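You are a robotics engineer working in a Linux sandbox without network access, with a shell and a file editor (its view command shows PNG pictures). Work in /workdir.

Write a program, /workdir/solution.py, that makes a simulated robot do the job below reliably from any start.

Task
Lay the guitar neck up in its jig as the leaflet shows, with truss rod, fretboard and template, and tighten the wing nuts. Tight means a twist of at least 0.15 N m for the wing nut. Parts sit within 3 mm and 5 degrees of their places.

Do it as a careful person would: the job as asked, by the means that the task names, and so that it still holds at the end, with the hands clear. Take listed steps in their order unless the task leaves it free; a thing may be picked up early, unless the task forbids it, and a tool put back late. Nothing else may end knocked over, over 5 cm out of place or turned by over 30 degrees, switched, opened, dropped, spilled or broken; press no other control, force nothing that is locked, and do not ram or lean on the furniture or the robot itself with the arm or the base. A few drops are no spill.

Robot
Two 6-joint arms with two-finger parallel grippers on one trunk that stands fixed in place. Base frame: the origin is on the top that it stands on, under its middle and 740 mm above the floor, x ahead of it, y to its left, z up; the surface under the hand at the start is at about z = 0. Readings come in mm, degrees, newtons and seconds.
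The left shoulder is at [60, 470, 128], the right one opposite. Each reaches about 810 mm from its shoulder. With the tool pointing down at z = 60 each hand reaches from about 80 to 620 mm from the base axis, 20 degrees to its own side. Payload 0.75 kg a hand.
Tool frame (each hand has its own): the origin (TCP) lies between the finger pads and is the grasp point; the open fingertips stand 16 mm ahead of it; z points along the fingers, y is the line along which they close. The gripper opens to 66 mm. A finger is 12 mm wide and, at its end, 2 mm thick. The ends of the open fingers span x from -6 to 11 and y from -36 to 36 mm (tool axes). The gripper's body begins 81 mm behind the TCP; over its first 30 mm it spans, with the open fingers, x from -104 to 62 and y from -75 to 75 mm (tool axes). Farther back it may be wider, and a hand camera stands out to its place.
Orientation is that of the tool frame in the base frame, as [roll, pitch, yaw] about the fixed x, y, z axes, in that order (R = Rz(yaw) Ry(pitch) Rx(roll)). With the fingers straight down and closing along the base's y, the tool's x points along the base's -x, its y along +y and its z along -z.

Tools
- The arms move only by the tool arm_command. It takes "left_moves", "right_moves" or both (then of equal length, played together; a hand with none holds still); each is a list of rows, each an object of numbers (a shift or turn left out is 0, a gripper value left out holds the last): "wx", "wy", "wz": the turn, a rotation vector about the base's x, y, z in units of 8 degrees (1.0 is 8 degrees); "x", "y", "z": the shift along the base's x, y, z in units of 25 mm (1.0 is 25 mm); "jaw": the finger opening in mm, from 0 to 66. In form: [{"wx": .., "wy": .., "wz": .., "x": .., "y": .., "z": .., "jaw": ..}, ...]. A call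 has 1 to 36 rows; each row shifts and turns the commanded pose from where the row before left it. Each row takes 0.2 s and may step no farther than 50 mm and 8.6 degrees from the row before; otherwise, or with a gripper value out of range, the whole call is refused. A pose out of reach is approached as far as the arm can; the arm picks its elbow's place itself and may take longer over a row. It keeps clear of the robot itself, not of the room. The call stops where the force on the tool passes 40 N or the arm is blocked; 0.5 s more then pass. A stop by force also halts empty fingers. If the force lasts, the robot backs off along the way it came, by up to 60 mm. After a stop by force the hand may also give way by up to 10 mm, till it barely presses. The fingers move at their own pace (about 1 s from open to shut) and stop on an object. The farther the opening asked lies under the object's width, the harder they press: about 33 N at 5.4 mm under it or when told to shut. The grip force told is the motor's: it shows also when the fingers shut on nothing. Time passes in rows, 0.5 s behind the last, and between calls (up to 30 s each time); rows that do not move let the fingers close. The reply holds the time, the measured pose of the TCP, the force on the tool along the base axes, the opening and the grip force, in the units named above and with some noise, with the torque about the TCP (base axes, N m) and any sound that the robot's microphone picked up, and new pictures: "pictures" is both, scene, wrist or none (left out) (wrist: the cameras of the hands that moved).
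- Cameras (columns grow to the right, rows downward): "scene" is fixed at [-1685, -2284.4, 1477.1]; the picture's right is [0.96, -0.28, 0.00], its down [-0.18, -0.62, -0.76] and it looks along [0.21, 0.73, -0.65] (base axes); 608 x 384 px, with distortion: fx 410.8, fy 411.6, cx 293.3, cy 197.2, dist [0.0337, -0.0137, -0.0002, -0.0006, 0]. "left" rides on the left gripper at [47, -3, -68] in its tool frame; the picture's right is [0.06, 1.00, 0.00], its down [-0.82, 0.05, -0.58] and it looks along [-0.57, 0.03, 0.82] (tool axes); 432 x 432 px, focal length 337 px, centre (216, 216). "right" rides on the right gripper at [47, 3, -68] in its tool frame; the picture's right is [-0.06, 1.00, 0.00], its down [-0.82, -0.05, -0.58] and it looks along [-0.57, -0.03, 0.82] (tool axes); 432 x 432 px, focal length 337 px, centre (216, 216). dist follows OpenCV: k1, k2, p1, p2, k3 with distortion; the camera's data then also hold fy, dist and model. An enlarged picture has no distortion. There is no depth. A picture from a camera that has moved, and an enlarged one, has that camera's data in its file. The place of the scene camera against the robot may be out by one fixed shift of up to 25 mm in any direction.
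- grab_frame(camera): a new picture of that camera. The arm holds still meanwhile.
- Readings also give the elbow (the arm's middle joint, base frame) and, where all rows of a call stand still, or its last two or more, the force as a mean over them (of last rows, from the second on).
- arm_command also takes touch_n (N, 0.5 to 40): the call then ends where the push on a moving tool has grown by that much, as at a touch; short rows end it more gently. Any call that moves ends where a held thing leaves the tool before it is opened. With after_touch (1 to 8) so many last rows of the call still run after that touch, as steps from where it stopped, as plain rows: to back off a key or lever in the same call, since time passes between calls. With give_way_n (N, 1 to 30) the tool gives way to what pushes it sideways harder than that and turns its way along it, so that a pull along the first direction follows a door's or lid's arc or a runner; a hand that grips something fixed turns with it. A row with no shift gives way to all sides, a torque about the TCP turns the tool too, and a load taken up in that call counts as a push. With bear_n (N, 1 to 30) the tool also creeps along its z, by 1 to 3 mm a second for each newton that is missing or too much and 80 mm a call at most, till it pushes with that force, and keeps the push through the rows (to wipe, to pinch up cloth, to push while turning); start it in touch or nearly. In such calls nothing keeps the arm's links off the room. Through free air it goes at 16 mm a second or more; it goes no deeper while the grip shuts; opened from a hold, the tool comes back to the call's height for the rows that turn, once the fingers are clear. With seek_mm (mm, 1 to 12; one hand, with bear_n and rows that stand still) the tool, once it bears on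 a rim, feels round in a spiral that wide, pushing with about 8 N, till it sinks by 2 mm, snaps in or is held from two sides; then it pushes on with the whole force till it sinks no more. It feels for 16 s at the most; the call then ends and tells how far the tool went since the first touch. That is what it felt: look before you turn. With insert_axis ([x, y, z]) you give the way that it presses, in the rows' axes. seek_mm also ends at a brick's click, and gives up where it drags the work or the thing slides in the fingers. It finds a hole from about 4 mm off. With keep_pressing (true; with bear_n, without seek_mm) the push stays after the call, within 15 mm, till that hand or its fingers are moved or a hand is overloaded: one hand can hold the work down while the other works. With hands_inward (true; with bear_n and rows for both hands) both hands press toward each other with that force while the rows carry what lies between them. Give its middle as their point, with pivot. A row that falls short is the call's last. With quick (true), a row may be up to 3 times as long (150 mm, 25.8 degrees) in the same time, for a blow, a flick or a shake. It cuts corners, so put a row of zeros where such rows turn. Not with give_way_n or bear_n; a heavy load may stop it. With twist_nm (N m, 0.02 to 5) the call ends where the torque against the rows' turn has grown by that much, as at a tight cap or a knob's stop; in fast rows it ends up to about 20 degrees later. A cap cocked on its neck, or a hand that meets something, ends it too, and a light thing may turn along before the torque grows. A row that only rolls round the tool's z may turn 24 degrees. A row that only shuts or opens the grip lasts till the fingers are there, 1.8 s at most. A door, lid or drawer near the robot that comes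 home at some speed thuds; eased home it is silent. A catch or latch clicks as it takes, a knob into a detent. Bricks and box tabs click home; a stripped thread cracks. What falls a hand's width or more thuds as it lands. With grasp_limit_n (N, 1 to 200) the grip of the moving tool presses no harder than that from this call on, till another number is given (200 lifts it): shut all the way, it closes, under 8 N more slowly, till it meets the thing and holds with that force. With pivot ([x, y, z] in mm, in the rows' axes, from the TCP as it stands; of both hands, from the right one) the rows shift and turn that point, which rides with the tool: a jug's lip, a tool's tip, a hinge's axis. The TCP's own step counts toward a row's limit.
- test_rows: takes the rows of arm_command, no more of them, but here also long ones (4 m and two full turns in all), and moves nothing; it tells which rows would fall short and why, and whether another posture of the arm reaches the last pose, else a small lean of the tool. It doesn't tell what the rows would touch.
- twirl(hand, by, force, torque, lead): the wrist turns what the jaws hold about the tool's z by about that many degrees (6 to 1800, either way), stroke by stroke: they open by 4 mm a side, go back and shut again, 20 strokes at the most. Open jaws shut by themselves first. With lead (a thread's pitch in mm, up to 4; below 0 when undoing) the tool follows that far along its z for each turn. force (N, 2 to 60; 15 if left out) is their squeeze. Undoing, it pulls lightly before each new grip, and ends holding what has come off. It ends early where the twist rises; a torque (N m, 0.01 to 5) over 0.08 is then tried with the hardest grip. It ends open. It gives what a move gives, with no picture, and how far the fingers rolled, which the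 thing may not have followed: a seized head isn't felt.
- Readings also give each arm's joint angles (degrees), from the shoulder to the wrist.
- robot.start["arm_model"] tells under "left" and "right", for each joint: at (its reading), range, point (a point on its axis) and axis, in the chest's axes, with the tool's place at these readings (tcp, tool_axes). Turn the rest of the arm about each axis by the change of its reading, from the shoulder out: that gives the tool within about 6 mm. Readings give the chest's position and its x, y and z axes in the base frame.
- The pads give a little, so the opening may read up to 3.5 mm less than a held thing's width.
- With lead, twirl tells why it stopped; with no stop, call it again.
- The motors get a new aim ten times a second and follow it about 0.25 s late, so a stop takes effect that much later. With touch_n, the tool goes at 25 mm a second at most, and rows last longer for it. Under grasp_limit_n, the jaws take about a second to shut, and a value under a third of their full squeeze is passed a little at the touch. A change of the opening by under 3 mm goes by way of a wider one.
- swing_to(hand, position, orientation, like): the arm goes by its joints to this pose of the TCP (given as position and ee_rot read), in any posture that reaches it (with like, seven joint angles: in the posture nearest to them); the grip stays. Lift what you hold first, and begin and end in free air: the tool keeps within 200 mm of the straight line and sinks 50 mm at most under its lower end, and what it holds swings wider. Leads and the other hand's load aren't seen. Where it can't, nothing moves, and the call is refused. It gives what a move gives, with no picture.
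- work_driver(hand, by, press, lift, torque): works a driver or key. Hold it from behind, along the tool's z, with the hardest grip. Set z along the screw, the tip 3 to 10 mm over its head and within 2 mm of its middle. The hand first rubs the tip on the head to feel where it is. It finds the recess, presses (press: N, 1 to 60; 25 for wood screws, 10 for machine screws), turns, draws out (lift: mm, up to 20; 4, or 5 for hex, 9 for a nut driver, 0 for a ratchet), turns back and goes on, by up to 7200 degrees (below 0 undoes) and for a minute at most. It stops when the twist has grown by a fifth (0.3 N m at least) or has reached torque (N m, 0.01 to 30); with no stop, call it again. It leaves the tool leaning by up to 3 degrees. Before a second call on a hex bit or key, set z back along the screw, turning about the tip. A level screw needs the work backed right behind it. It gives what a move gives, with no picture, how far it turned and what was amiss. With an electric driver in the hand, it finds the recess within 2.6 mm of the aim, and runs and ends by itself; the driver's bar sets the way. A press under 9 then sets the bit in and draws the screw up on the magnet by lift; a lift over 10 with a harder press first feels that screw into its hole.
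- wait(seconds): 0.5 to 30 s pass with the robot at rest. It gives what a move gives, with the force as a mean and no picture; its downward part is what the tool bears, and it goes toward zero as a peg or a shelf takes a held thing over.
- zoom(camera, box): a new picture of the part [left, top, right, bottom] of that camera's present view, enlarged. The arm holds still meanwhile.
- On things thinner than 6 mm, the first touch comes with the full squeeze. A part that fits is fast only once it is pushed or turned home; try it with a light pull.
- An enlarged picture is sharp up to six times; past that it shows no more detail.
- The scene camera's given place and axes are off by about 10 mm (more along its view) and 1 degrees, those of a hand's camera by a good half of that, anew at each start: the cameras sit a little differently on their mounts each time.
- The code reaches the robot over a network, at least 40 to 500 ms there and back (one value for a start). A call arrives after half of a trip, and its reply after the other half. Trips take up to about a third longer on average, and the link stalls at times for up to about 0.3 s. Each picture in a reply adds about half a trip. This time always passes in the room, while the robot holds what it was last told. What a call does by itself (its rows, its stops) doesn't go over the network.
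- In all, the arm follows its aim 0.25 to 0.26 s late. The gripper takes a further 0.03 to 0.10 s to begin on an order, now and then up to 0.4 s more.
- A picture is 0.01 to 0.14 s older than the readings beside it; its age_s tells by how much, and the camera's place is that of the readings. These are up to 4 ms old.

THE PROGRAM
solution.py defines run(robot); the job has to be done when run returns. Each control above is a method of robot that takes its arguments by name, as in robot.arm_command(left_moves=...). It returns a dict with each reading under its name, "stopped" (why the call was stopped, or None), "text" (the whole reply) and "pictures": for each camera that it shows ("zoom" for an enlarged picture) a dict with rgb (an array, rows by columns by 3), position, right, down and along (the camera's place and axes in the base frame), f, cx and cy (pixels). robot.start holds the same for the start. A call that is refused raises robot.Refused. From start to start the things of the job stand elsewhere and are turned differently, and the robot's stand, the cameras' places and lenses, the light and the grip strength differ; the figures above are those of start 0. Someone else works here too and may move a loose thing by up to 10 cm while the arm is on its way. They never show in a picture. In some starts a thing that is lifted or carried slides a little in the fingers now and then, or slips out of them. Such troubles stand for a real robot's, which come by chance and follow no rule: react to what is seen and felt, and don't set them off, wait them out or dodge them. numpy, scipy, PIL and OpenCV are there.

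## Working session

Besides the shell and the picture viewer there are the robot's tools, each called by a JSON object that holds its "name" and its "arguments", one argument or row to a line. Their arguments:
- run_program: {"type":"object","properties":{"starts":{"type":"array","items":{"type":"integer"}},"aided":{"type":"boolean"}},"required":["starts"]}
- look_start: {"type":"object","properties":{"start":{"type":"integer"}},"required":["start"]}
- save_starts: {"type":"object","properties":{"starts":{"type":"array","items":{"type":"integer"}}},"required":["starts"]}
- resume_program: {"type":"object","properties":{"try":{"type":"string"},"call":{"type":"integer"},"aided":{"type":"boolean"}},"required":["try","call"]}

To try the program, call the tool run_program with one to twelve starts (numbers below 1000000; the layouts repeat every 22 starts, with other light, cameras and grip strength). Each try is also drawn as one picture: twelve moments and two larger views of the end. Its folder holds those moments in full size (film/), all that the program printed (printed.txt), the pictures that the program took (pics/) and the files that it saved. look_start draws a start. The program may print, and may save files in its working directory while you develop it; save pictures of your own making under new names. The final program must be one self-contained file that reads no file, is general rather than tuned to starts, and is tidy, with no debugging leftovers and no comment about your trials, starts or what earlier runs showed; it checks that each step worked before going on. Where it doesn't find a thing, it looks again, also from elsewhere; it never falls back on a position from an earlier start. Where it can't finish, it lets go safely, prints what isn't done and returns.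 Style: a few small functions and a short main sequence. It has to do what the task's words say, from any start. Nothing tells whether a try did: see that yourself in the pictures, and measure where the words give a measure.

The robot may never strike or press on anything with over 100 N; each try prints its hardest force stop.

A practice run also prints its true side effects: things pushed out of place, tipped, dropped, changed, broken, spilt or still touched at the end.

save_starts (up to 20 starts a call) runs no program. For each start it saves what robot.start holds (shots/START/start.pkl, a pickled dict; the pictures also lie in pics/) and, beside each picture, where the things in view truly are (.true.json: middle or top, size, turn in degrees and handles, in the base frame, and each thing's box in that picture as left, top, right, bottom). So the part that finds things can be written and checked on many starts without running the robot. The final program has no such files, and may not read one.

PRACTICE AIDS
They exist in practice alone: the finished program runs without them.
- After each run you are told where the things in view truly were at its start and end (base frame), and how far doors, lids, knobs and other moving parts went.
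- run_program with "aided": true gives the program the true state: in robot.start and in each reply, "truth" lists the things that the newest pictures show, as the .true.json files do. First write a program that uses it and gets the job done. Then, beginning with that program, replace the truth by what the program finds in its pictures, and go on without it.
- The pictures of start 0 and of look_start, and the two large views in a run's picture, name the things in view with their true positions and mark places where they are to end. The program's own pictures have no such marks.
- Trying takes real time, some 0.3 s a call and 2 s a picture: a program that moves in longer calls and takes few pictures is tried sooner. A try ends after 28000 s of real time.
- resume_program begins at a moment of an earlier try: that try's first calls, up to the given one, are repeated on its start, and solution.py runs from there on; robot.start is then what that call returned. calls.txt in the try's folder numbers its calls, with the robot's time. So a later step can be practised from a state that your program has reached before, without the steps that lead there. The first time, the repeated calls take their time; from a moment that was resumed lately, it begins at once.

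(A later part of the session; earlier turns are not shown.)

```bash
cd /workdir && cat src/a_geometry.py; cat dev/dbg.py dev/x4.py; cat lk.py; cat rep.sh
```

```text
"""Lays a guitar neck up in its jig.

The hand cameras match edge models of the parts. One Kalman filter holds the places of the parts, on the bench
or in a hand, together with the errors of the arms' readings and of the cameras' mounts. Lengths are in mm.
"""
import copy
from collections import namedtuple
from contextlib import suppress
from itertools import product

import cv2
import numpy as np
from scipy.linalg import block_diag, eigvalsh
from scipy.spatial import ConvexHull
from scipy.spatial.transform import Rotation

inv, norm = np.linalg.inv, np.linalg.norm
SIDE = {'left': 1, 'right': -1}


class Trouble(Exception):
    """A step cannot be finished."""


class Mishap(Exception):
    """A part is not where or how it should be; the step is worth another try."""


class Slipped(Mishap):
    """A part is no longer in the fingers as it was taken."""


def expect(condition, complaint):
    if not condition:
        raise Mishap(complaint)


# ---------------------------------------------------------------- poses and kinematics

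def rot(axes, degrees):
    return Rotation.from_euler(axes, degrees, degrees=True).as_matrix()


def pose(position, turn=np.eye(3)):
    T = np.eye(4)
    T[:3, :3], T[:3, 3] = turn, position
    return T


def flat(x, y, z, yaw=0):
    return pose([x, y, z], rot('z', yaw))


def raised(T, height):
    return flat(0, 0, height) @ T


def yaw_of(T):
    return np.degrees(np.arctan2(T[1, 0], T[0, 0]))


def tilt_of(T):
    return np.degrees(np.arccos(np.clip(T[2, 2], -1, 1)))


def apply(T, points):
    return np.asarray(points, float) @ T[:3, :3].T + T[:3, 3]


def moved(T, twist):
    """T shifted by twist[:3] and turned about its own origin by the rotation vector twist[3:]."""
    return pose(T[:3, 3] + twist[:3], cv2.Rodrigues(np.array(twist[3:6], float))[0] @ T[:3, :3])


def twist_to(T, start):
    return np.r_[T[:3, 3] - start[:3, 3], Rotation.from_matrix(T[:3, :3] @ start[:3, :3].T).as_rotvec()]


def lever(A, B):
    """Turns a twist about the origin of A into the same twist about the origin of B."""
    L = np.eye(6)
    L[:3, 3:] = np.cross(np.eye(3), B[:3, 3] - A[:3, 3]).T
    return L


def spread(shift, turn):
    """Standard deviations of a twist, from mm and degrees."""
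    return np.r_[np.broadcast_to(shift, 3), np.radians(np.broadcast_to(turn, 3))]


DOWN = pose([0, 0, 0], np.diag([-1., 1, -1]))
JOINTS = [0, 1, 3, 4, 5, 6]


class Chain:
    """Kinematics of one arm, in degrees."""

    def __init__(self, start, hand):
        model, chest = start['arm_model'][hand], np.array(start['chest position'])
        self.home, self.limits, self.points, axes = (np.array(model[key], float)[JOINTS]
                                                     for key in ('at', 'range', 'point', 'axis'))
        self.points += chest
        self.axes = axes / norm(axes, axis=1, keepdims=True)
        self.tool = pose(model['tcp'] + chest, Rotation.from_matrix(np.transpose(model['tool_axes'])).as_matrix())

    def forward(self, q):
        """The tool's pose and its twist per degree of each joint."""
        T, axes, points = np.eye(4), [], []
        for axis, point, angle in zip(self.axes, self.points, np.radians(q - self.home)):
            axes.append(T[:3, :3] @ axis)
            points.append(apply(T, point))
            R = cv2.Rodrigues(axis * angle)[0]
            T = T @ pose(point - R @ point, R)
        T = T @ self.tool
        return T, np.radians(np.hstack([np.cross(axes, T[:3, 3] - points), axes]).T)

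    def guess(self, T):
        q = np.r_[self.home[0], 15, 90, 0, 75, 0]
        now, then = (X[:3, 3] - 200 * X[:3, 2] - self.points[0] for X in (self.tool, T))
        q[0] += np.degrees(np.arctan2(np.cross(now, then) @ self.axes[0], now[:2] @ then[:2]))
        F, J = self.forward(q)
        q[5] = yaw_of(inv(F) @ T) * np.sign(J[3:, 5] @ F[:3, 2])
        return q

    def inverse(self, T, seed=None):
        """Joint angles for a pose, and by how many mm they miss it."""
        q = self.guess(T) if seed is None else np.array(seed, float)
        weights = np.r_[1, 1, 1, 200, 200, 200]
        for _ in range(30):
            F, J = self.forward(q)
            miss, J = twist_to(T, F) * weights, J * weights[:, None]
            if norm(miss) < .01:
                break
            step = np.linalg.solve(J.T @ J + .01 * np.eye(6), J.T @ miss)
            q += step * min(1, 20 / abs(step).max())
            q[:5] = np.clip(q[:5], *self.limits[:5].T)
        if seed is None:
            q[5] = (q[5] + 180) % 360 - 180
        return q, norm(miss)


# ================================================================ development only
import pickle, time, traceback, os, sys
np.set_printoptions(precision=2, suppress=True, linewidth=200)
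cv2.setNumThreads(1)
LOG = dict(n=0, t=0, pics=0)
def say(*a): print(f"[{LOG['n']} {LOG['t']:.0f}s]", *a, flush=True)
def deg(d): return np.r_[d[:3], np.degrees(d[3:])]
def short(T): return f'({T[0,3]:.1f},{T[1,3]:.1f},{T[2,3]:.1f} yaw {yaw_of(T):.2f} tilt {tilt_of(T):.2f})'
class Spy:
    def __init__(s, robot): s.robot, s.start, s.Refused = robot, robot.start, robot.Refused; s.last = robot.start
    def __getattr__(s, name):
        def call(**k):
            try: r = getattr(s.robot, name)(**k)
            except s.robot.Refused as e: LOG['n'] += 1; say('REFUSED', name, str(e)[:200]); raise
            LOG['n'] += 1; LOG['t'] = r.get('time', LOG['t'])
            if 'left_position' in r: s.last = r
            if r.get('truth'): LOG['truth'] = r['truth']
            extra = [l for l in r.get('text', '').split('\n') if l and not l.startswith(('time', 'left_', 'right_', 'left joints', 'right joints', 'chest', 'truth', 'stops so far'))] if name not in ('grab_frame', 'zoom', 'test_rows') else []
            if r.get('stopped') or extra: say('NOTE', name, r.get('stopped'), ' / '.join(extra)[:300])
            return r
        return call
def overlay(w, pic, z=1., text=''):
    im = cv2.resize(pic.rgb, None, fx=z, fy=z, interpolation=cv2.INTER_CUBIC)
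    for n in w.parts() + [pic.hand]:
        sh = pic.fingers if n in SIDE else SHAPES[kind_of(n)]
        px, nm, sl, col, dk = visible_edges(pic, sh, w.relative(n, (pic.hand, 'camera'))[0], [] if n in SIDE else w.solids(pic, n))
        if not len(px): continue
        m, o, _ = find_edges(pic, px, nm, col, dk, 3); ok = ((m > .15) & (abs(o) < 1.5)).any(1)
        for u, g in zip(px, ok): cv2.circle(im, tuple(np.int32(u * z * 8 - 4)), 6, (0, 255, 0) if g else (255, 0, 255), -1, cv2.LINE_AA, 3)
    im = np.ascontiguousarray(im[::-1, ::-1]); cv2.putText(im, text, (3, 12), 0, .42, (255, 255, 0), 1); return im
def wrap(owner, name, after):
    old = owner[name] if isinstance(owner, dict) else getattr(owner, name)
    def new(*a, **k):
        r = old(*a, **k); after(r, *a, **k); return r
    if isinstance(owner, dict): owner[name] = new
    else: setattr(owner, name, new)
def _develop(p, arm, data): p.rgb = data['rgb']; p.raw = (data, arm.opening, arm.bench); p.fresh = True
wrap(Arm, 'develop', _develop)
NAMES = dict(neck='routed neck', rod='truss rod', board='drilled', template='peghead', bar='clamp bar', block='pin block', pin='locating', nut='wing nut')
def true_of(arm, part):
    c = arm.world[part][:3, 3]; ts = [t for t in LOG.get('truth') or [] if t['name'].startswith(NAMES[kind_of(part)])]
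    if not ts: return ''
    t = min(ts, key=lambda t: norm(np.array(t['centre']) - c)); return f"TRUE {part} {t['centre']} yaw {t['yaw']} tilt {t['tilt']} z {t['foot_top_z']} est {short(arm.world[part])}"
def _see(w, picture, parts=None):
    if not getattr(picture, 'fresh', False): return _old_see(w, picture, parts)
    snap = w.snapshot(); r = _old_see(w, picture, parts); tag = f"{LOG['n']:04d}"
    os.makedirs('looks', exist_ok=True)
    if parts is None: pickle.dump((snap, picture.raw, picture.hand, picture.joints), open(f"looks/{tag}.pkl", 'wb'))
    cv2.imwrite(f"looks/{tag}.jpg", overlay(w, picture, 1.25, f"{LOG['n']} {picture.hand}")[..., ::-1])
    held = [f'{n} in hand moved {deg(twist_to(w.value[n], snap[0][n]))}' for n in w.parts() if w.parent[n] in SIDE]
    say('look' if parts is None else 'relook', picture.hand, ' '.join(f'{n}:{v:.2f}' for n, v in r.items() if v is not None), *held)
    return r
_old_see = World.see; World.see = _see
def _unfresh(old):
    def new(world, arms, pictures, *a):
        for p in pictures: p.fresh = False
        if len(pictures) == 1: os.makedirs('looks', exist_ok=True); pickle.dump((world.snapshot(), pictures[0].raw, pictures[0].hand, pictures[0].joints), open(f"looks/{LOG['n']:04d}.pkl", 'wb')); cv2.imwrite(f"looks/{LOG['n']:04d}.jpg", pictures[0].rgb[::-1, ::-1, ::-1])
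        return old(world, arms, pictures, *a)
    return new
locate = _unfresh(locate)
wrap(Arm, 'inspect', lambda r, arm, part, *a, **k: LOG.get('truth') and say('   ', true_of(arm, part)))
TRIES = []
wrap(Arm, 'send', lambda r, arm, *a, **k: TRIES.append(arm.tool))
_old_settle = Arm.settle
def _settle(arm, T, tolerance, radius=0, tries=4):
    TRIES.clear(); r = _old_settle(arm, T, tolerance, radius, tries)
    say('settle', arm.hand, deg(twist_to(T, arm.tool)), 'lag', arm.lag)
    if tolerance < .5: say('TRIES', arm.load, ' '.join('%.1f,%.1f,%.1f' % (*twist_to(T, X)[:2], twist_to(T, X)[5] * radius) for X in TRIES))
    return r
Arm.settle = _settle
def state(arm):
    l = arm.robot.last; h = arm.hand
    return f"tool {arm.tool[:3,3]} give {deg(twist_to(arm.chain.forward(arm.world.joints[h] - arm.lag)[0], arm.chain.forward(arm.aim)[0]))} F {l[h+'_wrist_force']} M {l[h+'_moment']} w {arm.opening}"
wrap(Arm, 'lower', lambda r, arm, d, **k: say(f'lower {d:.1f}', state(arm)))
wrap(Arm, 'set_jaw', lambda r, arm, o: say(f'jaw {o}', state(arm)))
G = globals()
wrap(Arm, 'seek', lambda r, arm, *a: say('SOUGHT', state(arm)))
wrap(G, 'close_in', lambda r, w, way, part: say('close in', r, deg(twist_to(inv(way.arm.tool) @ w[part], inv(way.leaning)))))
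wrap(G, 'search', lambda r, *a: say('search', ' '.join(f'{s:.2f}:{T[0,3]:.0f},{T[1,3]:.0f},{yaw_of(T):.0f}' for s, T in r[:6])))
wrap(G, 'survey', lambda r, *a: pickle.dump([(p.raw, p.hand, p.joints) for p in r] + [a[0][0].robot.start], open(f"survey_{LOG['n']}.pkl", 'wb')))
wrap(G, 'locate', lambda r, w, arms, p, parts, *a: say('locate', *[f'{n} {short(w[n])}' for n in parts if n not in r], 'MISSING' * bool(r), *r))
wrap(G, 'plan', lambda r, w, arms, part, *a, **k: say('plan', part, short(w[part]), r and (r.arm.hand, r.hold.width, short(r.leaning @ DOWN), short(r.target))))
wrap(G, 'take', lambda r, w, arms, way, part: say('TAKEN', part))
wrap(G, 'insert', lambda r, w, arm, part, seat, feel: say('INSERT', part, r, deg(twist_to(w.relative(part, seat.base)[0], seat.pose))))
wrap(Arm, 'lift', lambda r, arm, d, **k: say(f'lift {d:.1f}', state(arm)))
_assume = World.assume
def assume(w, name, to, T, dev):
    if to not in SIDE: say('found at', name, deg(twist_to(w.relative(name, to)[0], T)))
    _assume(w, name, to, T, dev)
World.assume = assume
wrap(G, 'is_seated', lambda r, w, arm, part, seat: say('SEATED', part, r, deg(twist_to(w.value[part], seat.pose))))
wrap(G, 'fit_in', lambda r, w, arms, part, seat: checkpoint(w, arms, part))
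wrap(G, 'fit_rod', lambda r, w, arms, part, seat: checkpoint(w, arms, part))
wrap(G, 'rub', lambda r, w, arms, part: say('RUBBED'))
wrap(G, 'put_down', lambda r, w, arm, part, place: say('SET DOWN', part, short(w[part]), 'wanted', short(place)))
wrap(STEPS, 'finding the parts', lambda r, w, arms: checkpoint(w, arms, 'survey'))
wrap(G, 'find_again', lambda r, w, arms, part: say('FOUND AGAIN', part, short(w[part]), true_of(arms[0], part)))
wrap(G, 'guesses', lambda r, w, p, part, *a: say('guesses', part, *[short(T) for T in r[:5]]))
wrap(G, 'visit', lambda r, w, arms, part, poses: say('VISIT', part, r))
wrap(G, 'fit_best', lambda r, w, p, part, poses, ways: say('FIT BEST', part, r, [round(tilt_of(T)) for T in ways]))
def _mishap(s, *a): Exception.__init__(s, *a); say('MISHAP', type(s).__name__, *a, 'in', ' < '.join(f.name for f in traceback.extract_stack()[-2::-1] if f.name not in ('new', 'expect', '<lambda>'))[:110])
Mishap.__init__ = _mishap
def _quiet(old):
    def new(world, pictures, part):
        for p in pictures: p.fresh = False
        return old(world, pictures, part)
    return new
World.see_again = _quiet(World.see_again)
def rstate(arm): return state(arm) + f' roll {arm.roll:.1f}'
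wrap(G, 'sweep', lambda r, *a: say('sweep', f'{r[0]:.2f}', r[1], r[2] is not None and short(r[2])))
wrap(G, 'turn_nut', lambda r, w, arm, nut, torque, **k: say('TURN', nut, torque, r, f'z {w.value[nut][2,3] - NUT_DOWN:.1f}', rstate(arm)))
wrap(G, 'sits_on_stud', lambda r, w, arm, nut: say('ON STUD', nut, r, f'z {w.value[nut][2,3] - NUT_DOWN:.1f}', true_of(arm, BARS[int(np.argmin([norm(w[b][:3,3] - w[nut][:3,3]) for b in BARS]))]) if LOG.get('truth') else ''))
wrap(G, 'start_nut', lambda r, w, arms, nut, seat: checkpoint(w, arms, 'started ' + nut))
wrap(G, 'tighten', lambda r, w, arms, arm, nut: checkpoint(w, arms, f'TIGHT {nut} {r}'))
wrap(G, 'preview', lambda r, w, arms, seat: say('neck at', deg(twist_to(w.value['neck'], NECK_SEAT.pose))))
def _see_nut(r, w, picture, nut, *a, **k):
    c = apply(w.relative(nut, (picture.hand, 'camera'))[0], (0, 0, 10)); u = picture.project(c); z = 400 / (60 * picture.f / c[2])
    im = cv2.warpAffine(picture.rgb, np.array([[z, 0, 200 - z * (u[0] - .5) - .5], [0, z, 200 - z * (u[1] - .5) - .5]]), (400, 400), flags=cv2.INTER_CUBIC)
    for v in visible_edges(picture, SHAPES['nut'], w.relative(nut, (picture.hand, 'camera'))[0], w.solids(picture, nut))[0]: cv2.circle(im, tuple(np.int32(((v - u) * z + 199.5) * 8)), 8, (0, 255, 0) if r else (255, 0, 255), -1, cv2.LINE_AA, 3)
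    im = np.ascontiguousarray(im[::-1, ::-1]); cv2.putText(im, f"{LOG['n']} {nut}", (3, 12), 0, .42, (255, 255, 0), 1)
    os.makedirs('nuts', exist_ok=True); cv2.imwrite(f"nuts/{LOG['n']:04d}.jpg", im[..., ::-1]); say('   nut', r, w.parent[nut], short(w.value[nut] if w.parent[nut] not in SIDE else DOWN @ w.value[nut]))
wrap(World, 'see_nut', _see_nut)
def checkpoint(world, arms, tag):
    pickle.dump((world.snapshot(), arms[0].robot.start, [{k: v for k, v in a.__dict__.items() if k not in ('robot', 'world', 'chain', 'hold')} for a in arms], dict(LOG), arms[0].world.homes), open(f"cp_{LOG['n']}.pkl", 'wb'))
    say('CHECKPOINT', tag, f'cpu {time.process_time():.0f}')
def begin(robot, resume=None):
    robot = Spy(robot)
    if resume: snap, robot.start, states, log, homes = pickle.load(open(resume, 'rb')); LOG.update(log)
    pickle.dump([robot.start], open('start.pkl', 'wb'))
    chains = {hand: Chain(robot.start, hand) for hand in SIDE}
    world = World(chains, {hand: chains[hand].home for hand in SIDE}); arms = [Arm(robot, world, hand) for hand in SIDE]
    if resume:
        world.restore(snap); world.homes = {k: v if isinstance(v, list) else [v] for k, v in homes.items()}
        for a, s in zip(arms, states): a.__dict__.update(s)
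    return world, arms
def run(robot):
    world, arms = begin(robot)
    try:
        for name, step in STEPS.items(): step(world, arms)
        say('ALL DONE')
    except Exception: traceback.print_exc()
    for arm in arms: free_hand(world, arm); arm.park()
    print('.' * 2400)
import sys,cv2,glob,numpy as np
# lk.py run first last [columns] [size]
run=sys.argv[1];fs=sorted(glob.glob(f'/workdir/runs/{run}/*.jpg' if '/' in run else f'/workdir/runs/{run}/looks/*.jpg'))
if ',' in sys.argv[2]: want=set(map(int,sys.argv[2].strip(',').split(',')));fs=[f for f in fs if int(f[-8:-4]) in want];a=sys.argv[3:]
else: fs=[f for f in fs if int(sys.argv[2])<=int(f[-8:-4])<=int(sys.argv[3])];a=sys.argv[4:]
c=int(a[0]) if a else 4;z=int(a[1]) if len(a)>1 else 480
ims=[cv2.resize(cv2.imread(f),(z,z),interpolation=cv2.INTER_AREA) for f in fs]
while len(ims)%c: ims.append(ims[0]*0)
cv2.imwrite('/workdir/pics/a.png',np.vstack([np.hstack(ims[i:i+c]) for i in range(0,len(ims),c)]))
#!/bin/bash
# rep.sh NNN : short report of a batch
for d in /workdir/runs/$1_start*; do echo "== $(basename $d)"; grep -hE "MISHAP|FOUND|SET DOWN|RUBBED|VISIT .* False|FIT BEST .* False|REFUSED|INSERT .* False|SEATED .* False|Error|Trouble|ALL DONE|ON STUD .* False|TIGHT .* False" $d/printed.txt | sed 's/ < fit_in.*//; s/ < start_nut.*//; s/ < persist.*//; s/ est (.*//; s/ wanted.*//' | cut -c1-150; done
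```

View /workdir/runs/036_start97/film.png

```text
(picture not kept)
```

```bash
cd /workdir && awk 'NF>4' runs/036_start97/calls.txt | cut -c1-200 | tail -70; ls runs/036_start97/pics | wc -l; ls runs/036_start97/pics | tail -100 | tr '\n' ' '
```

```text
310
534_zoom.json 534_zoom.png 540_left.json 540_left.png 542_left.json 542_left.png 543_zoom.json 543_zoom.png 579_zoom.json 579_zoom.png 585_zoom.json 585_zoom.png 588_zoom.json 588_zoom.png 592_zoom.json 592_zoom.png 598_left.json 598_left.png 604_zoom.json 604_zoom.png 607_zoom.json 607_zoom.png 610_zoom.json 610_zoom.png 615_zoom.json 615_zoom.png 621_right.json 621_right.png 623_right.json 623_right.png 624_zoom.json 624_zoom.png 633_right.json 633_right.png 635_right.json 635_right.png 636_zoom.json 636_zoom.png 651_zoom.json 651_zoom.png 656_zoom.json 656_zoom.png 661_zoom.json 661_zoom.png 668_zoom.json 668_zoom.png 673_zoom.json 673_zoom.png 679_zoom.json 679_zoom.png 682_zoom.json 682_zoom.png 687_zoom.json 687_zoom.png 693_left.json 693_left.png 696_left.json 696_left.png 697_zoom.json 697_zoom.png 713_left.json 713_left.png 715_left.json 715_left.png 716_zoom.json 716_zoom.png 752_zoom.json 752_zoom.png 760_zoom.json 760_zoom.png 765_zoom.json 765_zoom.png 770_zoom.json 770_zoom.png 775_zoom.json 775_zoom.png 780_zoom.json 780_zoom.png 791_zoom.json 791_zoom.png 801_zoom.json 801_zoom.png 809_zoom.json 809_zoom.png 815_zoom.json 815_zoom.png 824_zoom.json 824_zoom.png 832_zoom.json 832_zoom.png 838_zoom.json 838_zoom.png 856_zoom.json 856_zoom.png 864_zoom.json 864_zoom.png 869_zoom.json 869_zoom.png 877_zoom.json 877_zoom.png 
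```

```bash
cd /workdir && awk 'NF>4' runs/036_start98/calls.txt | cut -c1-200 | tail -20; ls runs/036_start98/pics | tail -20 | tr '\n' ' '; cat src/d_world.py
```

```text
475_zoom.json 475_zoom.png 484_zoom.json 484_zoom.png 490_left.json 490_left.png 493_left.json 493_left.png 494_zoom.json 494_zoom.png 506_zoom.json 506_zoom.png 532_zoom.json 532_zoom.png 539_zoom.json 539_zoom.png 542_zoom.json 542_zoom.png 547_zoom.json 547_zoom.png # ---------------------------------------------------------------- where things are

OFFSET_SPREAD = np.array([.6, 1.5, 2.5, 1.5, 2, 3])      # degrees between the joints and their readings
PLAY_SPREAD = np.array([.06, .1, .15, .15, .2, .15])     # the part of that which changes with posture and load
GOOD, SURE, FAIR = .35, .45, .33      # shares of edges that make a match: as a rule, after a wide search, of a nut


def given_mount(hand):
    return pose([47, -2.8 * SIDE[hand], -68], rot('xyz', [-35.07, 0, 90 - 3.41 * SIDE[hand]]))


class World:
    """A tree of frames (bench, hands, cameras, parts) with one covariance over all their errors."""

    def __init__(self, chains, joints):
        self.chains, self.joints = chains, joints
        self.value, self.parent, self.slot, self.cov = {}, {}, {}, np.zeros((0, 0))
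        self.homes, self.misses = {}, []       # the places each part was taken from; the tool's poses at failed grips
        for hand in SIDE:
            self.put((hand, 'offset'), np.zeros(6), OFFSET_SPREAD)
            self.put((hand, 'play'), np.zeros(6), PLAY_SPREAD)
            self.put((hand, 'camera'), given_mount(hand), spread(5, .6), hand)

    def put(self, name, value, deviations, parent=None):
        """Enters a thing, or forgets what was known of it."""
        if name not in self.slot:
            self.slot[name] = slice(len(self.cov), len(self.cov) + 6)
            self.cov = np.pad(self.cov, (0, 6))
        self.value[name], self.parent[name] = value, parent
        self.cov[self.slot[name]] = self.cov[:, self.slot[name]] = 0
        self.loosen(name, deviations)

    def loosen(self, name, deviations, axes=np.eye(3)):
        axes = block_diag(axes, axes)
        self.cov[self.slot[name], self.slot[name]] += axes * np.square(deviations) @ axes.T

    def forget(self, name):
        self.value.pop(name, None)

    def snapshot(self):
        return copy.deepcopy((self.value, self.parent, self.slot, self.cov, self.joints))

    def restore(self, snapshot):
        self.value, self.parent, self.slot, self.cov, self.joints = copy.deepcopy(snapshot)

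    def parts(self):
        known = (None, *SIDE, *self.value)
        return [name for name in self.value if isinstance(name, str) and self.parent[name] in known]

    def offsets(self, hand):
        return self.value[hand, 'offset'] + self.value[hand, 'play']

    def follow(self, hand, joints):
        """Takes new joint readings; the farther the arm went, the less of its play is still known."""
        keep, slot = np.exp(-norm(joints - self.joints[hand]) / 40 - .01), self.slot[hand, 'play']
        self.joints[hand] = joints
        self.value[hand, 'play'] *= keep
        self.cov[slot] *= keep
        self.cov[:, slot] *= keep
        self.loosen((hand, 'play'), PLAY_SPREAD * np.sqrt(1 - keep ** 2))

    def frame(self, name):
        """A thing's pose in the base frame, and its twist per error of the state."""
        slopes = np.zeros((6, len(self.cov)))
        if name is None:
            return np.eye(4), slopes
        if name in SIDE:
            T, J = self.chains[name].forward(self.joints[name] + self.offsets(name))
            slopes[:, self.slot[name, 'offset']] = slopes[:, self.slot[name, 'play']] = J
            return T, slopes
        base, slopes = self.frame(self.parent[name])
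        T = base @ self.value[name]
        slopes = lever(base, T) @ slopes
        slopes[:, self.slot[name]] += block_diag(base[:3, :3], base[:3, :3])
        return T, slopes

    def relative(self, name, to):
        (T, slopes), (base, base_slopes) = self.frame(name), self.frame(to)
        return inv(base) @ T, block_diag(base[:3, :3], base[:3, :3]).T @ (slopes - lever(base, T) @ base_slopes)

    def __getitem__(self, name):
        return self.frame(name)[0]

    def attach(self, name, parent):
        """From now on the thing moves with that parent."""
        self.value[name], slopes = self.relative(name, parent)
        self.parent[name], change = parent, np.eye(len(self.cov))
        change[self.slot[name]] = slopes
        self.cov = change @ self.cov @ change.T

    def learn(self, slopes, matrix, vector):
        gain = self.cov @ slopes.T @ inv(matrix @ slopes @ self.cov @ slopes.T + np.eye(len(matrix)))
        step = gain @ vector
        self.cov -= gain @ matrix @ slopes @ self.cov
        self.cov = (self.cov + self.cov.T) / 2
        for name, value in self.value.items():
            self.value[name] = moved(value, step[self.slot[name]]) if value.ndim == 2 else value + step[self.slot[name]]

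    def assume(self, name, to, T, deviations):
        """Takes it as known that a thing lies at T against another."""
        now, slopes = self.relative(name, to)
        self.learn(slopes, np.diag(deviations ** -2.), twist_to(T, now) / deviations ** 2)

    def shape(self, part):
        return HELD_PIN if kind_of(part) == 'pin' and self.parent[part] in SIDE else SHAPES[kind_of(part)]

    def edges(self, but):
        """The edge points of all parts but one and what it carries."""
        return np.vstack([apply(self[part], SHAPES[kind_of(part)].edges[:, :3])
                          for part in self.parts() if but not in (part, self.parent[part])])

    def top(self, points):
        """The height of the bench, or of the parts on it, at these x and y."""
        top = np.zeros(points.shape[:-1])
        for planes in (planes for part in self.parts() for planes in solids_at(SHAPES[kind_of(part)], self[part], 0)):
            up = planes[:, 2] + 1e-9
            cut = -(points @ planes[:, :2].T + planes[:, 3]) / up
            low, high = cut[..., up < 0].max(-1), cut[..., up > 0].min(-1)
            top = np.maximum(top, high * (high > low))
        return top

    def solids(self, picture, part):
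        """The other things that can hide a part's edges, as planes in the camera's frame."""
        view = inv(self[picture.hand, 'camera'])
        things = {name: SHAPES[kind_of(name)] for name in self.parts() if name != part}
        things[picture.hand] = picture.fingers
        growth = {name: 2.5 for name in self.parts() if self.parent[name] == part} | {self.parent[part]: -.8}
        return [planes for name, shape in things.items()
                for planes in solids_at(shape, view @ self[name], growth.get(name, .8))]

    def match(self, picture, name, shape, solids):
        """Learns from a shape in a picture. Gives the share of its edges found, or None if too few should show."""
        T, slopes = self.relative(name, (picture.hand, 'camera'))
        noise = np.diag(spread(.12, .04) ** 2)
        result = fit(picture, shape, T, slopes @ self.cov @ slopes.T + noise, solids)
        if result is None:
            return None
        matrix, vector, share = result
        if share > GOOD:
            damping = inv(np.eye(6) + matrix @ noise)
            self.learn(slopes, damping @ matrix, damping @ vector)
        return share

    def see(self, picture, parts=None):
        """Learns from the parts in a picture but for the nuts, the large and well-known ones first."""
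        self.follow(picture.hand, picture.joints)
        parts = parts or [part for part in self.parts() if kind_of(part) != 'nut']
        parts = sorted(parts, key=lambda part: list(SHAPES).index(kind_of(part)))
        return {part: self.match(picture, part, self.shape(part), self.solids(picture, part)) for part in parts}

    def see_again(self, pictures, part):
        """Learns from a part in earlier pictures. Gives the shares of its edges found where it should show."""
        joints = dict(self.joints)
        shares = [self.see(picture, [part])[part] for picture in pictures]
        for hand in SIDE:
            self.follow(hand, joints[hand])
        return [share for share in shares if share is not None] or [0]

    def see_nut(self, picture, nut, doubt=np.zeros(6), least=FAIR):
        """Learns where a nut is, how it is turned and, if it is loose, in what way it lies. Tells whether it shows."""
        def turns(way):
            yaws = range(-24, 25, 3) if held else range(-180, 180, 4) if tilt_of(way) else range(-88, 90, 4)
            return [inv(rest) @ flat(0, 0, 0, yaw) @ way for yaw in yaws]

        self.see(picture)
        before, held, solids = self.snapshot(), self.parent[nut] in SIDE, self.solids(picture, nut)
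        rest = np.eye(4) if self.parent[nut] else rest_of(nut, self[nut])
        self.loosen(nut, doubt)
        T, slopes = self.relative(nut, (picture.hand, 'camera'))
        prior = slopes @ self.cov @ slopes.T + np.diag(spread(0 if held else 3, 0) ** 2)
        score, shift, turn = sweep(picture, SHAPES['nut'], T, prior, turns(rest), solids)
        if score < SURE + .15 and not self.parent[nut]:
            other = sweep(picture, SHAPES['nut'], T, prior, sum(map(turns, rests(nut)), []), solids)
            if other[0] > max(score + .05, SURE):
                score, shift, turn = other
        if score > least:
            self.learn(picture.slopes(apply(T, [(0, 0, 10)]), T[:3, 3])[0] @ slopes, np.eye(2), shift)
            self.value[nut] = self.value[nut] @ turn
        else:
            self.restore(before)
        return score > least

    def camera_of(self, picture):
        tool = self.chains[picture.hand].forward(picture.joints + self.value[picture.hand, 'offset'])[0]
        return tool @ self.value[picture.hand, 'camera']
```

```bash
cd /workdir && cat > mont.py <<'E'
import sys,cv2,glob,os,numpy as np
# mont.py run first last [cols size] : the program's own pictures
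run=sys.argv[1];fs=sorted(glob.glob(f'/workdir/runs/{run}/pics/*.png'),key=lambda f:int(os.path.basename(f).split('_')[0]))
n=lambda f:int(os.path.basename(f).split('_')[0])
if ',' in sys.argv[2]: want=set(map(int,sys.argv[2].strip(',').split(',')));fs=[f for f in fs if n(f) in want];a=sys.argv[3:]
else: fs=[f for f in fs if int(sys.argv[2])<=n(f)<=int(sys.argv[3])];a=sys.argv[4:]
c=int(a[0]) if a else 6;z=int(a[1]) if len(a)>1 else 280
ims=[]
for f in fs:
    im=np.ascontiguousarray(cv2.resize(cv2.imread(f),(z,z),interpolation=cv2.INTER_AREA)[::-1,::-1]);cv2.putText(im,os.path.basename(f)[:-4],(3,14),0,.5,(0,255,255),1);ims.append(im)
while len(ims)%c: ims.append(ims[0]*0)
cv2.imwrite('/workdir/pics/a.png',np.vstack([np.hstack(ims[i:i+c]) for i in range(0,len(ims),c)]))
E
python3 mont.py 036_start97 534 900 7 250; sed -n 480,817p runs/036_start97/calls.txt | awk '{printf "%s:%s:%s ", $1,$2,substr($4,1,4); if (NF>4) {for(i=5;i<=NF;i++) printf "%s ", $i}}'
```

```text
480:703.6:arm_ 481:704.9:arm_ 482:704.9:zoom 483:706.9:arm_ 484:708.9:arm_ 485:710.3:arm_ 486:712.5:swin 487:713.9:arm_ 488:714.0:grab 489:715.7:arm_ 490:715.8:grab 491:716.0:zoom 492:717.8:arm_ 493:719.4:arm_ 494:722.8:arm_ 495:726.2:arm_ 496:727.8:arm_ 497:731.2:arm_ 498:734.8:arm_ 499:736.4:arm_ 500:739.4:arm_ 501:743.2:arm_ 502:744.8:arm_ 503:748.7:arm_ 504:752.3:arm_ 505:754.0:arm_ 506:755.6:arm_ 507:757.2:arm_ 508:760.2:arm_ 509:763.4:arm_ 510:765.0:arm_ 511:768.4:arm_ 512:771.6:arm_ 513:773.1:arm_ 514:776.5:arm_ 515:779.7:arm_ 516:781.3:arm_ 517:785.5:arm_ 518:788.7:arm_ 519:790.3:arm_ 520:793.3:arm_ 521:796.3:arm_ 522:797.9:arm_ 523:801.3:arm_ 524:802.7:arm_ 525:802.8:zoom 526:804.1:arm_ 527:806.1:arm_ 528:807.3:arm_ 529:810.1:swin 530:810.2:zoom 531:811.8:arm_ 532:813.2:arm_ 533:813.3:zoom 534:815.0:arm_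 535:817.0:arm_ 536:818.0:arm_ 537:818.1:zoom 538:820.1:arm_ 539:822.3:arm_ 540:823.7:arm_ 541:825.8:swin 542:827.2:arm_ 543:827.3:grab 544:829.0:arm_ 545:830.6:arm_ 546:832.2:arm_ 547:834.4:arm_ 548:835.8:arm_ 549:835.9:zoom 550:838.1:swin 551:839.9:swin 552:840.0:zoom 553:841.6:arm_ 554:843.0:arm_ 555:843.0:zoom 556:845.2:arm_ 557:847.4:arm_ 558:848.6:arm_ 559:848.6:zoom 560:850.4:arm_ 561:852.6:arm_ 562:854.0:arm_ 563:857.0:swin 564:858.3:arm_ 565:858.4:grab 566:860.1:arm_ 567:860.2:grab 568:860.5:zoom 569:862.2:arm_ 570:863.8:arm_ 571:865.4:arm_ 572:867.0:arm_ 573:868.6:arm_ 574:870.2:arm_ 575:871.4:arm_ 576:873.0:arm_ 577:873.0:grab 578:874.8:arm_ 579:874.9:grab 580:875.1:zoom 581:876.9:arm_ 582:878.5:arm_ 583:880.1:arm_ 584:881.7:arm_ 585:898.7:arm_ 586:900.9:arm_ 587:902.5:arm_ 588:904.1:arm_ 589:905.3:arm_ 590:906.1:swin 591:907.7:arm_ 592:912.1:arm_ 593:914.1:arm_ 594:914.2:zoom 595:917.1:arm_ 596:918.7:arm_ 597:923.3:arm_ 598:925.3:arm_ 599:925.4:zoom 600:928.2:arm_ 601:929.8:arm_ 602:933.8:arm_ 603:935.8:arm_ 604:935.9:zoom 605:938.9:arm_ 606:940.5:arm_ 607:942.1:arm_ 608:946.8:arm_ 609:948.8:arm_ 610:948.9:zoom 611:951.7:arm_ 612:953.3:arm_ 613:956.3:arm_ 614:958.4:arm_ 615:958.5:zoom 616:959.7:arm_ 617:961.7:arm_ 618:962.9:arm_ 619:965.5:swin 620:966.6:swin 621:966.7:zoom 622:968.3:arm_ 623:969.7:arm_ 624:969.8:zoom 625:971.6:arm_ 626:973.1:arm_ 627:975.1:arm_ 628:976.1:arm_ 629:976.2:zoom 630:978.3:arm_ 631:980.3:arm_ 632:981.7:arm_ 633:984.1:swin 634:985.3:arm_ 635:985.4:grab 636:987.2:arm_ 637:988.8:arm_ 638:988.8:grab 639:989.1:zoom 640:990.9:arm_ 641:992.5:arm_ 642:994.0:arm_ 643:995.7:arm_ 644:997.3:arm_ 645:998.9:arm_ 646:1000.6:arm_ 647:1002.2:arm_ 648:1003.8:arm_ 649:1005.4:arm_ 650:1007.0:arm_ 651:1008.6:arm_ 652:1009.8:arm_ 653:1011.6:arm_ 654:1011.7:grab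 655:1013.6:arm_ 656:1013.7:grab 657:1014.0:zoom 658:1015.9:arm_ 659:1017.5:arm_ 660:1019.3:arm_ 661:1022.5:arm_ 662:1026.4:arm_ 663:1028.0:arm_ 664:1031.0:arm_ 665:1034.6:arm_ 666:1036.2:arm_ 667:1039.2:arm_ 668:1043.0:arm_ 669:1044.7:arm_ 670:1046.3:arm_ 671:1049.3:arm_ 672:1052.3:arm_ 673:1054.0:arm_ 674:1057.0:arm_ 675:1060.2:arm_ 676:1061.8:arm_ 677:1064.8:arm_ 678:1068.2:arm_ 679:1069.8:arm_ 680:1071.4:arm_ 681:1074.4:arm_ 682:1078.4:arm_ 683:1080.0:arm_ 684:1083.0:arm_ 685:1086.6:arm_ 686:1088.2:arm_ 687:1091.2:arm_ 688:1094.8:arm_ 689:1096.4:arm_ 690:1099.4:arm_ 691:1101.4:arm_ 692:1101.5:zoom 693:1102.7:arm_ 694:1104.5:arm_ 695:1105.7:arm_ 696:1108.7:swin 697:1111.1:swin 698:1112.4:arm_ 699:1112.5:zoom 700:1114.1:arm_ 701:1115.7:arm_ 702:1118.7:arm_ 703:1120.3:arm_ 704:1120.4:zoom 705:1123.2:arm_ 706:1124.8:arm_ 707:1127.8:arm_ 708:1129.6:arm_ 709:1129.7:zoom 710:1132.7:arm_ 711:1134.3:arm_ 712:1137.5:arm_ 713:1139.5:arm_ 714:1139.5:zoom 715:1142.6:arm_ 716:1144.2:arm_ 717:1147.8:arm_ 718:1150.4:arm_ 719:1150.5:zoom 720:1153.6:arm_ 721:1155.2:arm_ 722:1158.6:arm_ 723:1160.4:arm_ 724:1162.4:arm_ 725:1163.4:arm_ 726:1166.0:swin 727:1167.4:swin 728:1168.6:arm_ 729:1168.7:zoom 730:1170.9:arm_ 731:1172.5:arm_ 732:1174.1:arm_ 733:1177.1:arm_ 734:1180.3:arm_ 735:1181.9:arm_ 736:1183.5:arm_ 737:1186.9:arm_ 738:1188.3:arm_ 739:1188.4:zoom 740:1189.6:arm_ 741:1191.2:arm_ 742:1194.0:arm_ 743:1194.8:swin 744:1196.4:arm_ 745:1203.9:arm_ 746:1205.5:arm_ 747:1205.6:zoom 748:1206.8:arm_ 749:1208.8:arm_ 750:1210.0:arm_ 751:1211.1:swin 752:1212.3:arm_ 753:1212.3:zoom 754:1214.0:arm_ 755:1215.6:arm_ 756:1220.2:arm_ 757:1223.8:arm_ 758:1225.4:arm_ 759:1228.2:arm_ 760:1229.8:arm_ 761:1229.9:zoom 762:1231.1:arm_ 763:1232.7:arm_ 764:1233.9:arm_ 765:1234.7:swin 766:1236.3:arm_ 767:1242.5:arm_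 768:1244.1:arm_ 769:1244.2:zoom 770:1245.4:arm_ 771:1247.4:arm_ 772:1248.6:arm_ 773:1250.2:swin 774:1251.4:arm_ 775:1251.4:zoom 776:1253.1:arm_ 777:1254.7:arm_ 778:1258.5:arm_ 779:1262.6:arm_ 780:1264.2:arm_ 781:1267.1:arm_ 782:1270.8:arm_ 783:1272.3:arm_ 784:1275.3:arm_ 785:1278.8:arm_ 786:1280.6:arm_ 787:1283.6:arm_ 788:1287.7:arm_ 789:1289.3:arm_ 790:1293.2:arm_ 791:1295.2:arm_ 792:1295.2:zoom 793:1296.4:arm_ 794:1298.0:arm_ 795:1300.6:arm_ 796:1301.5:swin 797:1303.0:arm_ 798:1314.2:arm_ 799:1316.7:arm_ 800:1316.8:zoom 801:1318.2:arm_ 802:1319.8:arm_ 803:1321.8:arm_ 804:1323.2:arm_ 805:1323.3:zoom 806:1324.5:arm_ 807:1326.1:arm_ 808:1327.5:arm_ 809:1328.3:swin 810:1329.9:arm_ 811:1335.2:arm_ 812:1337.2:arm_ 813:1337.3:zoom 814:1338.5:arm_ 815:1340.5:arm_ 816:1341.7:arm_ 817:1344.2:swin 
```

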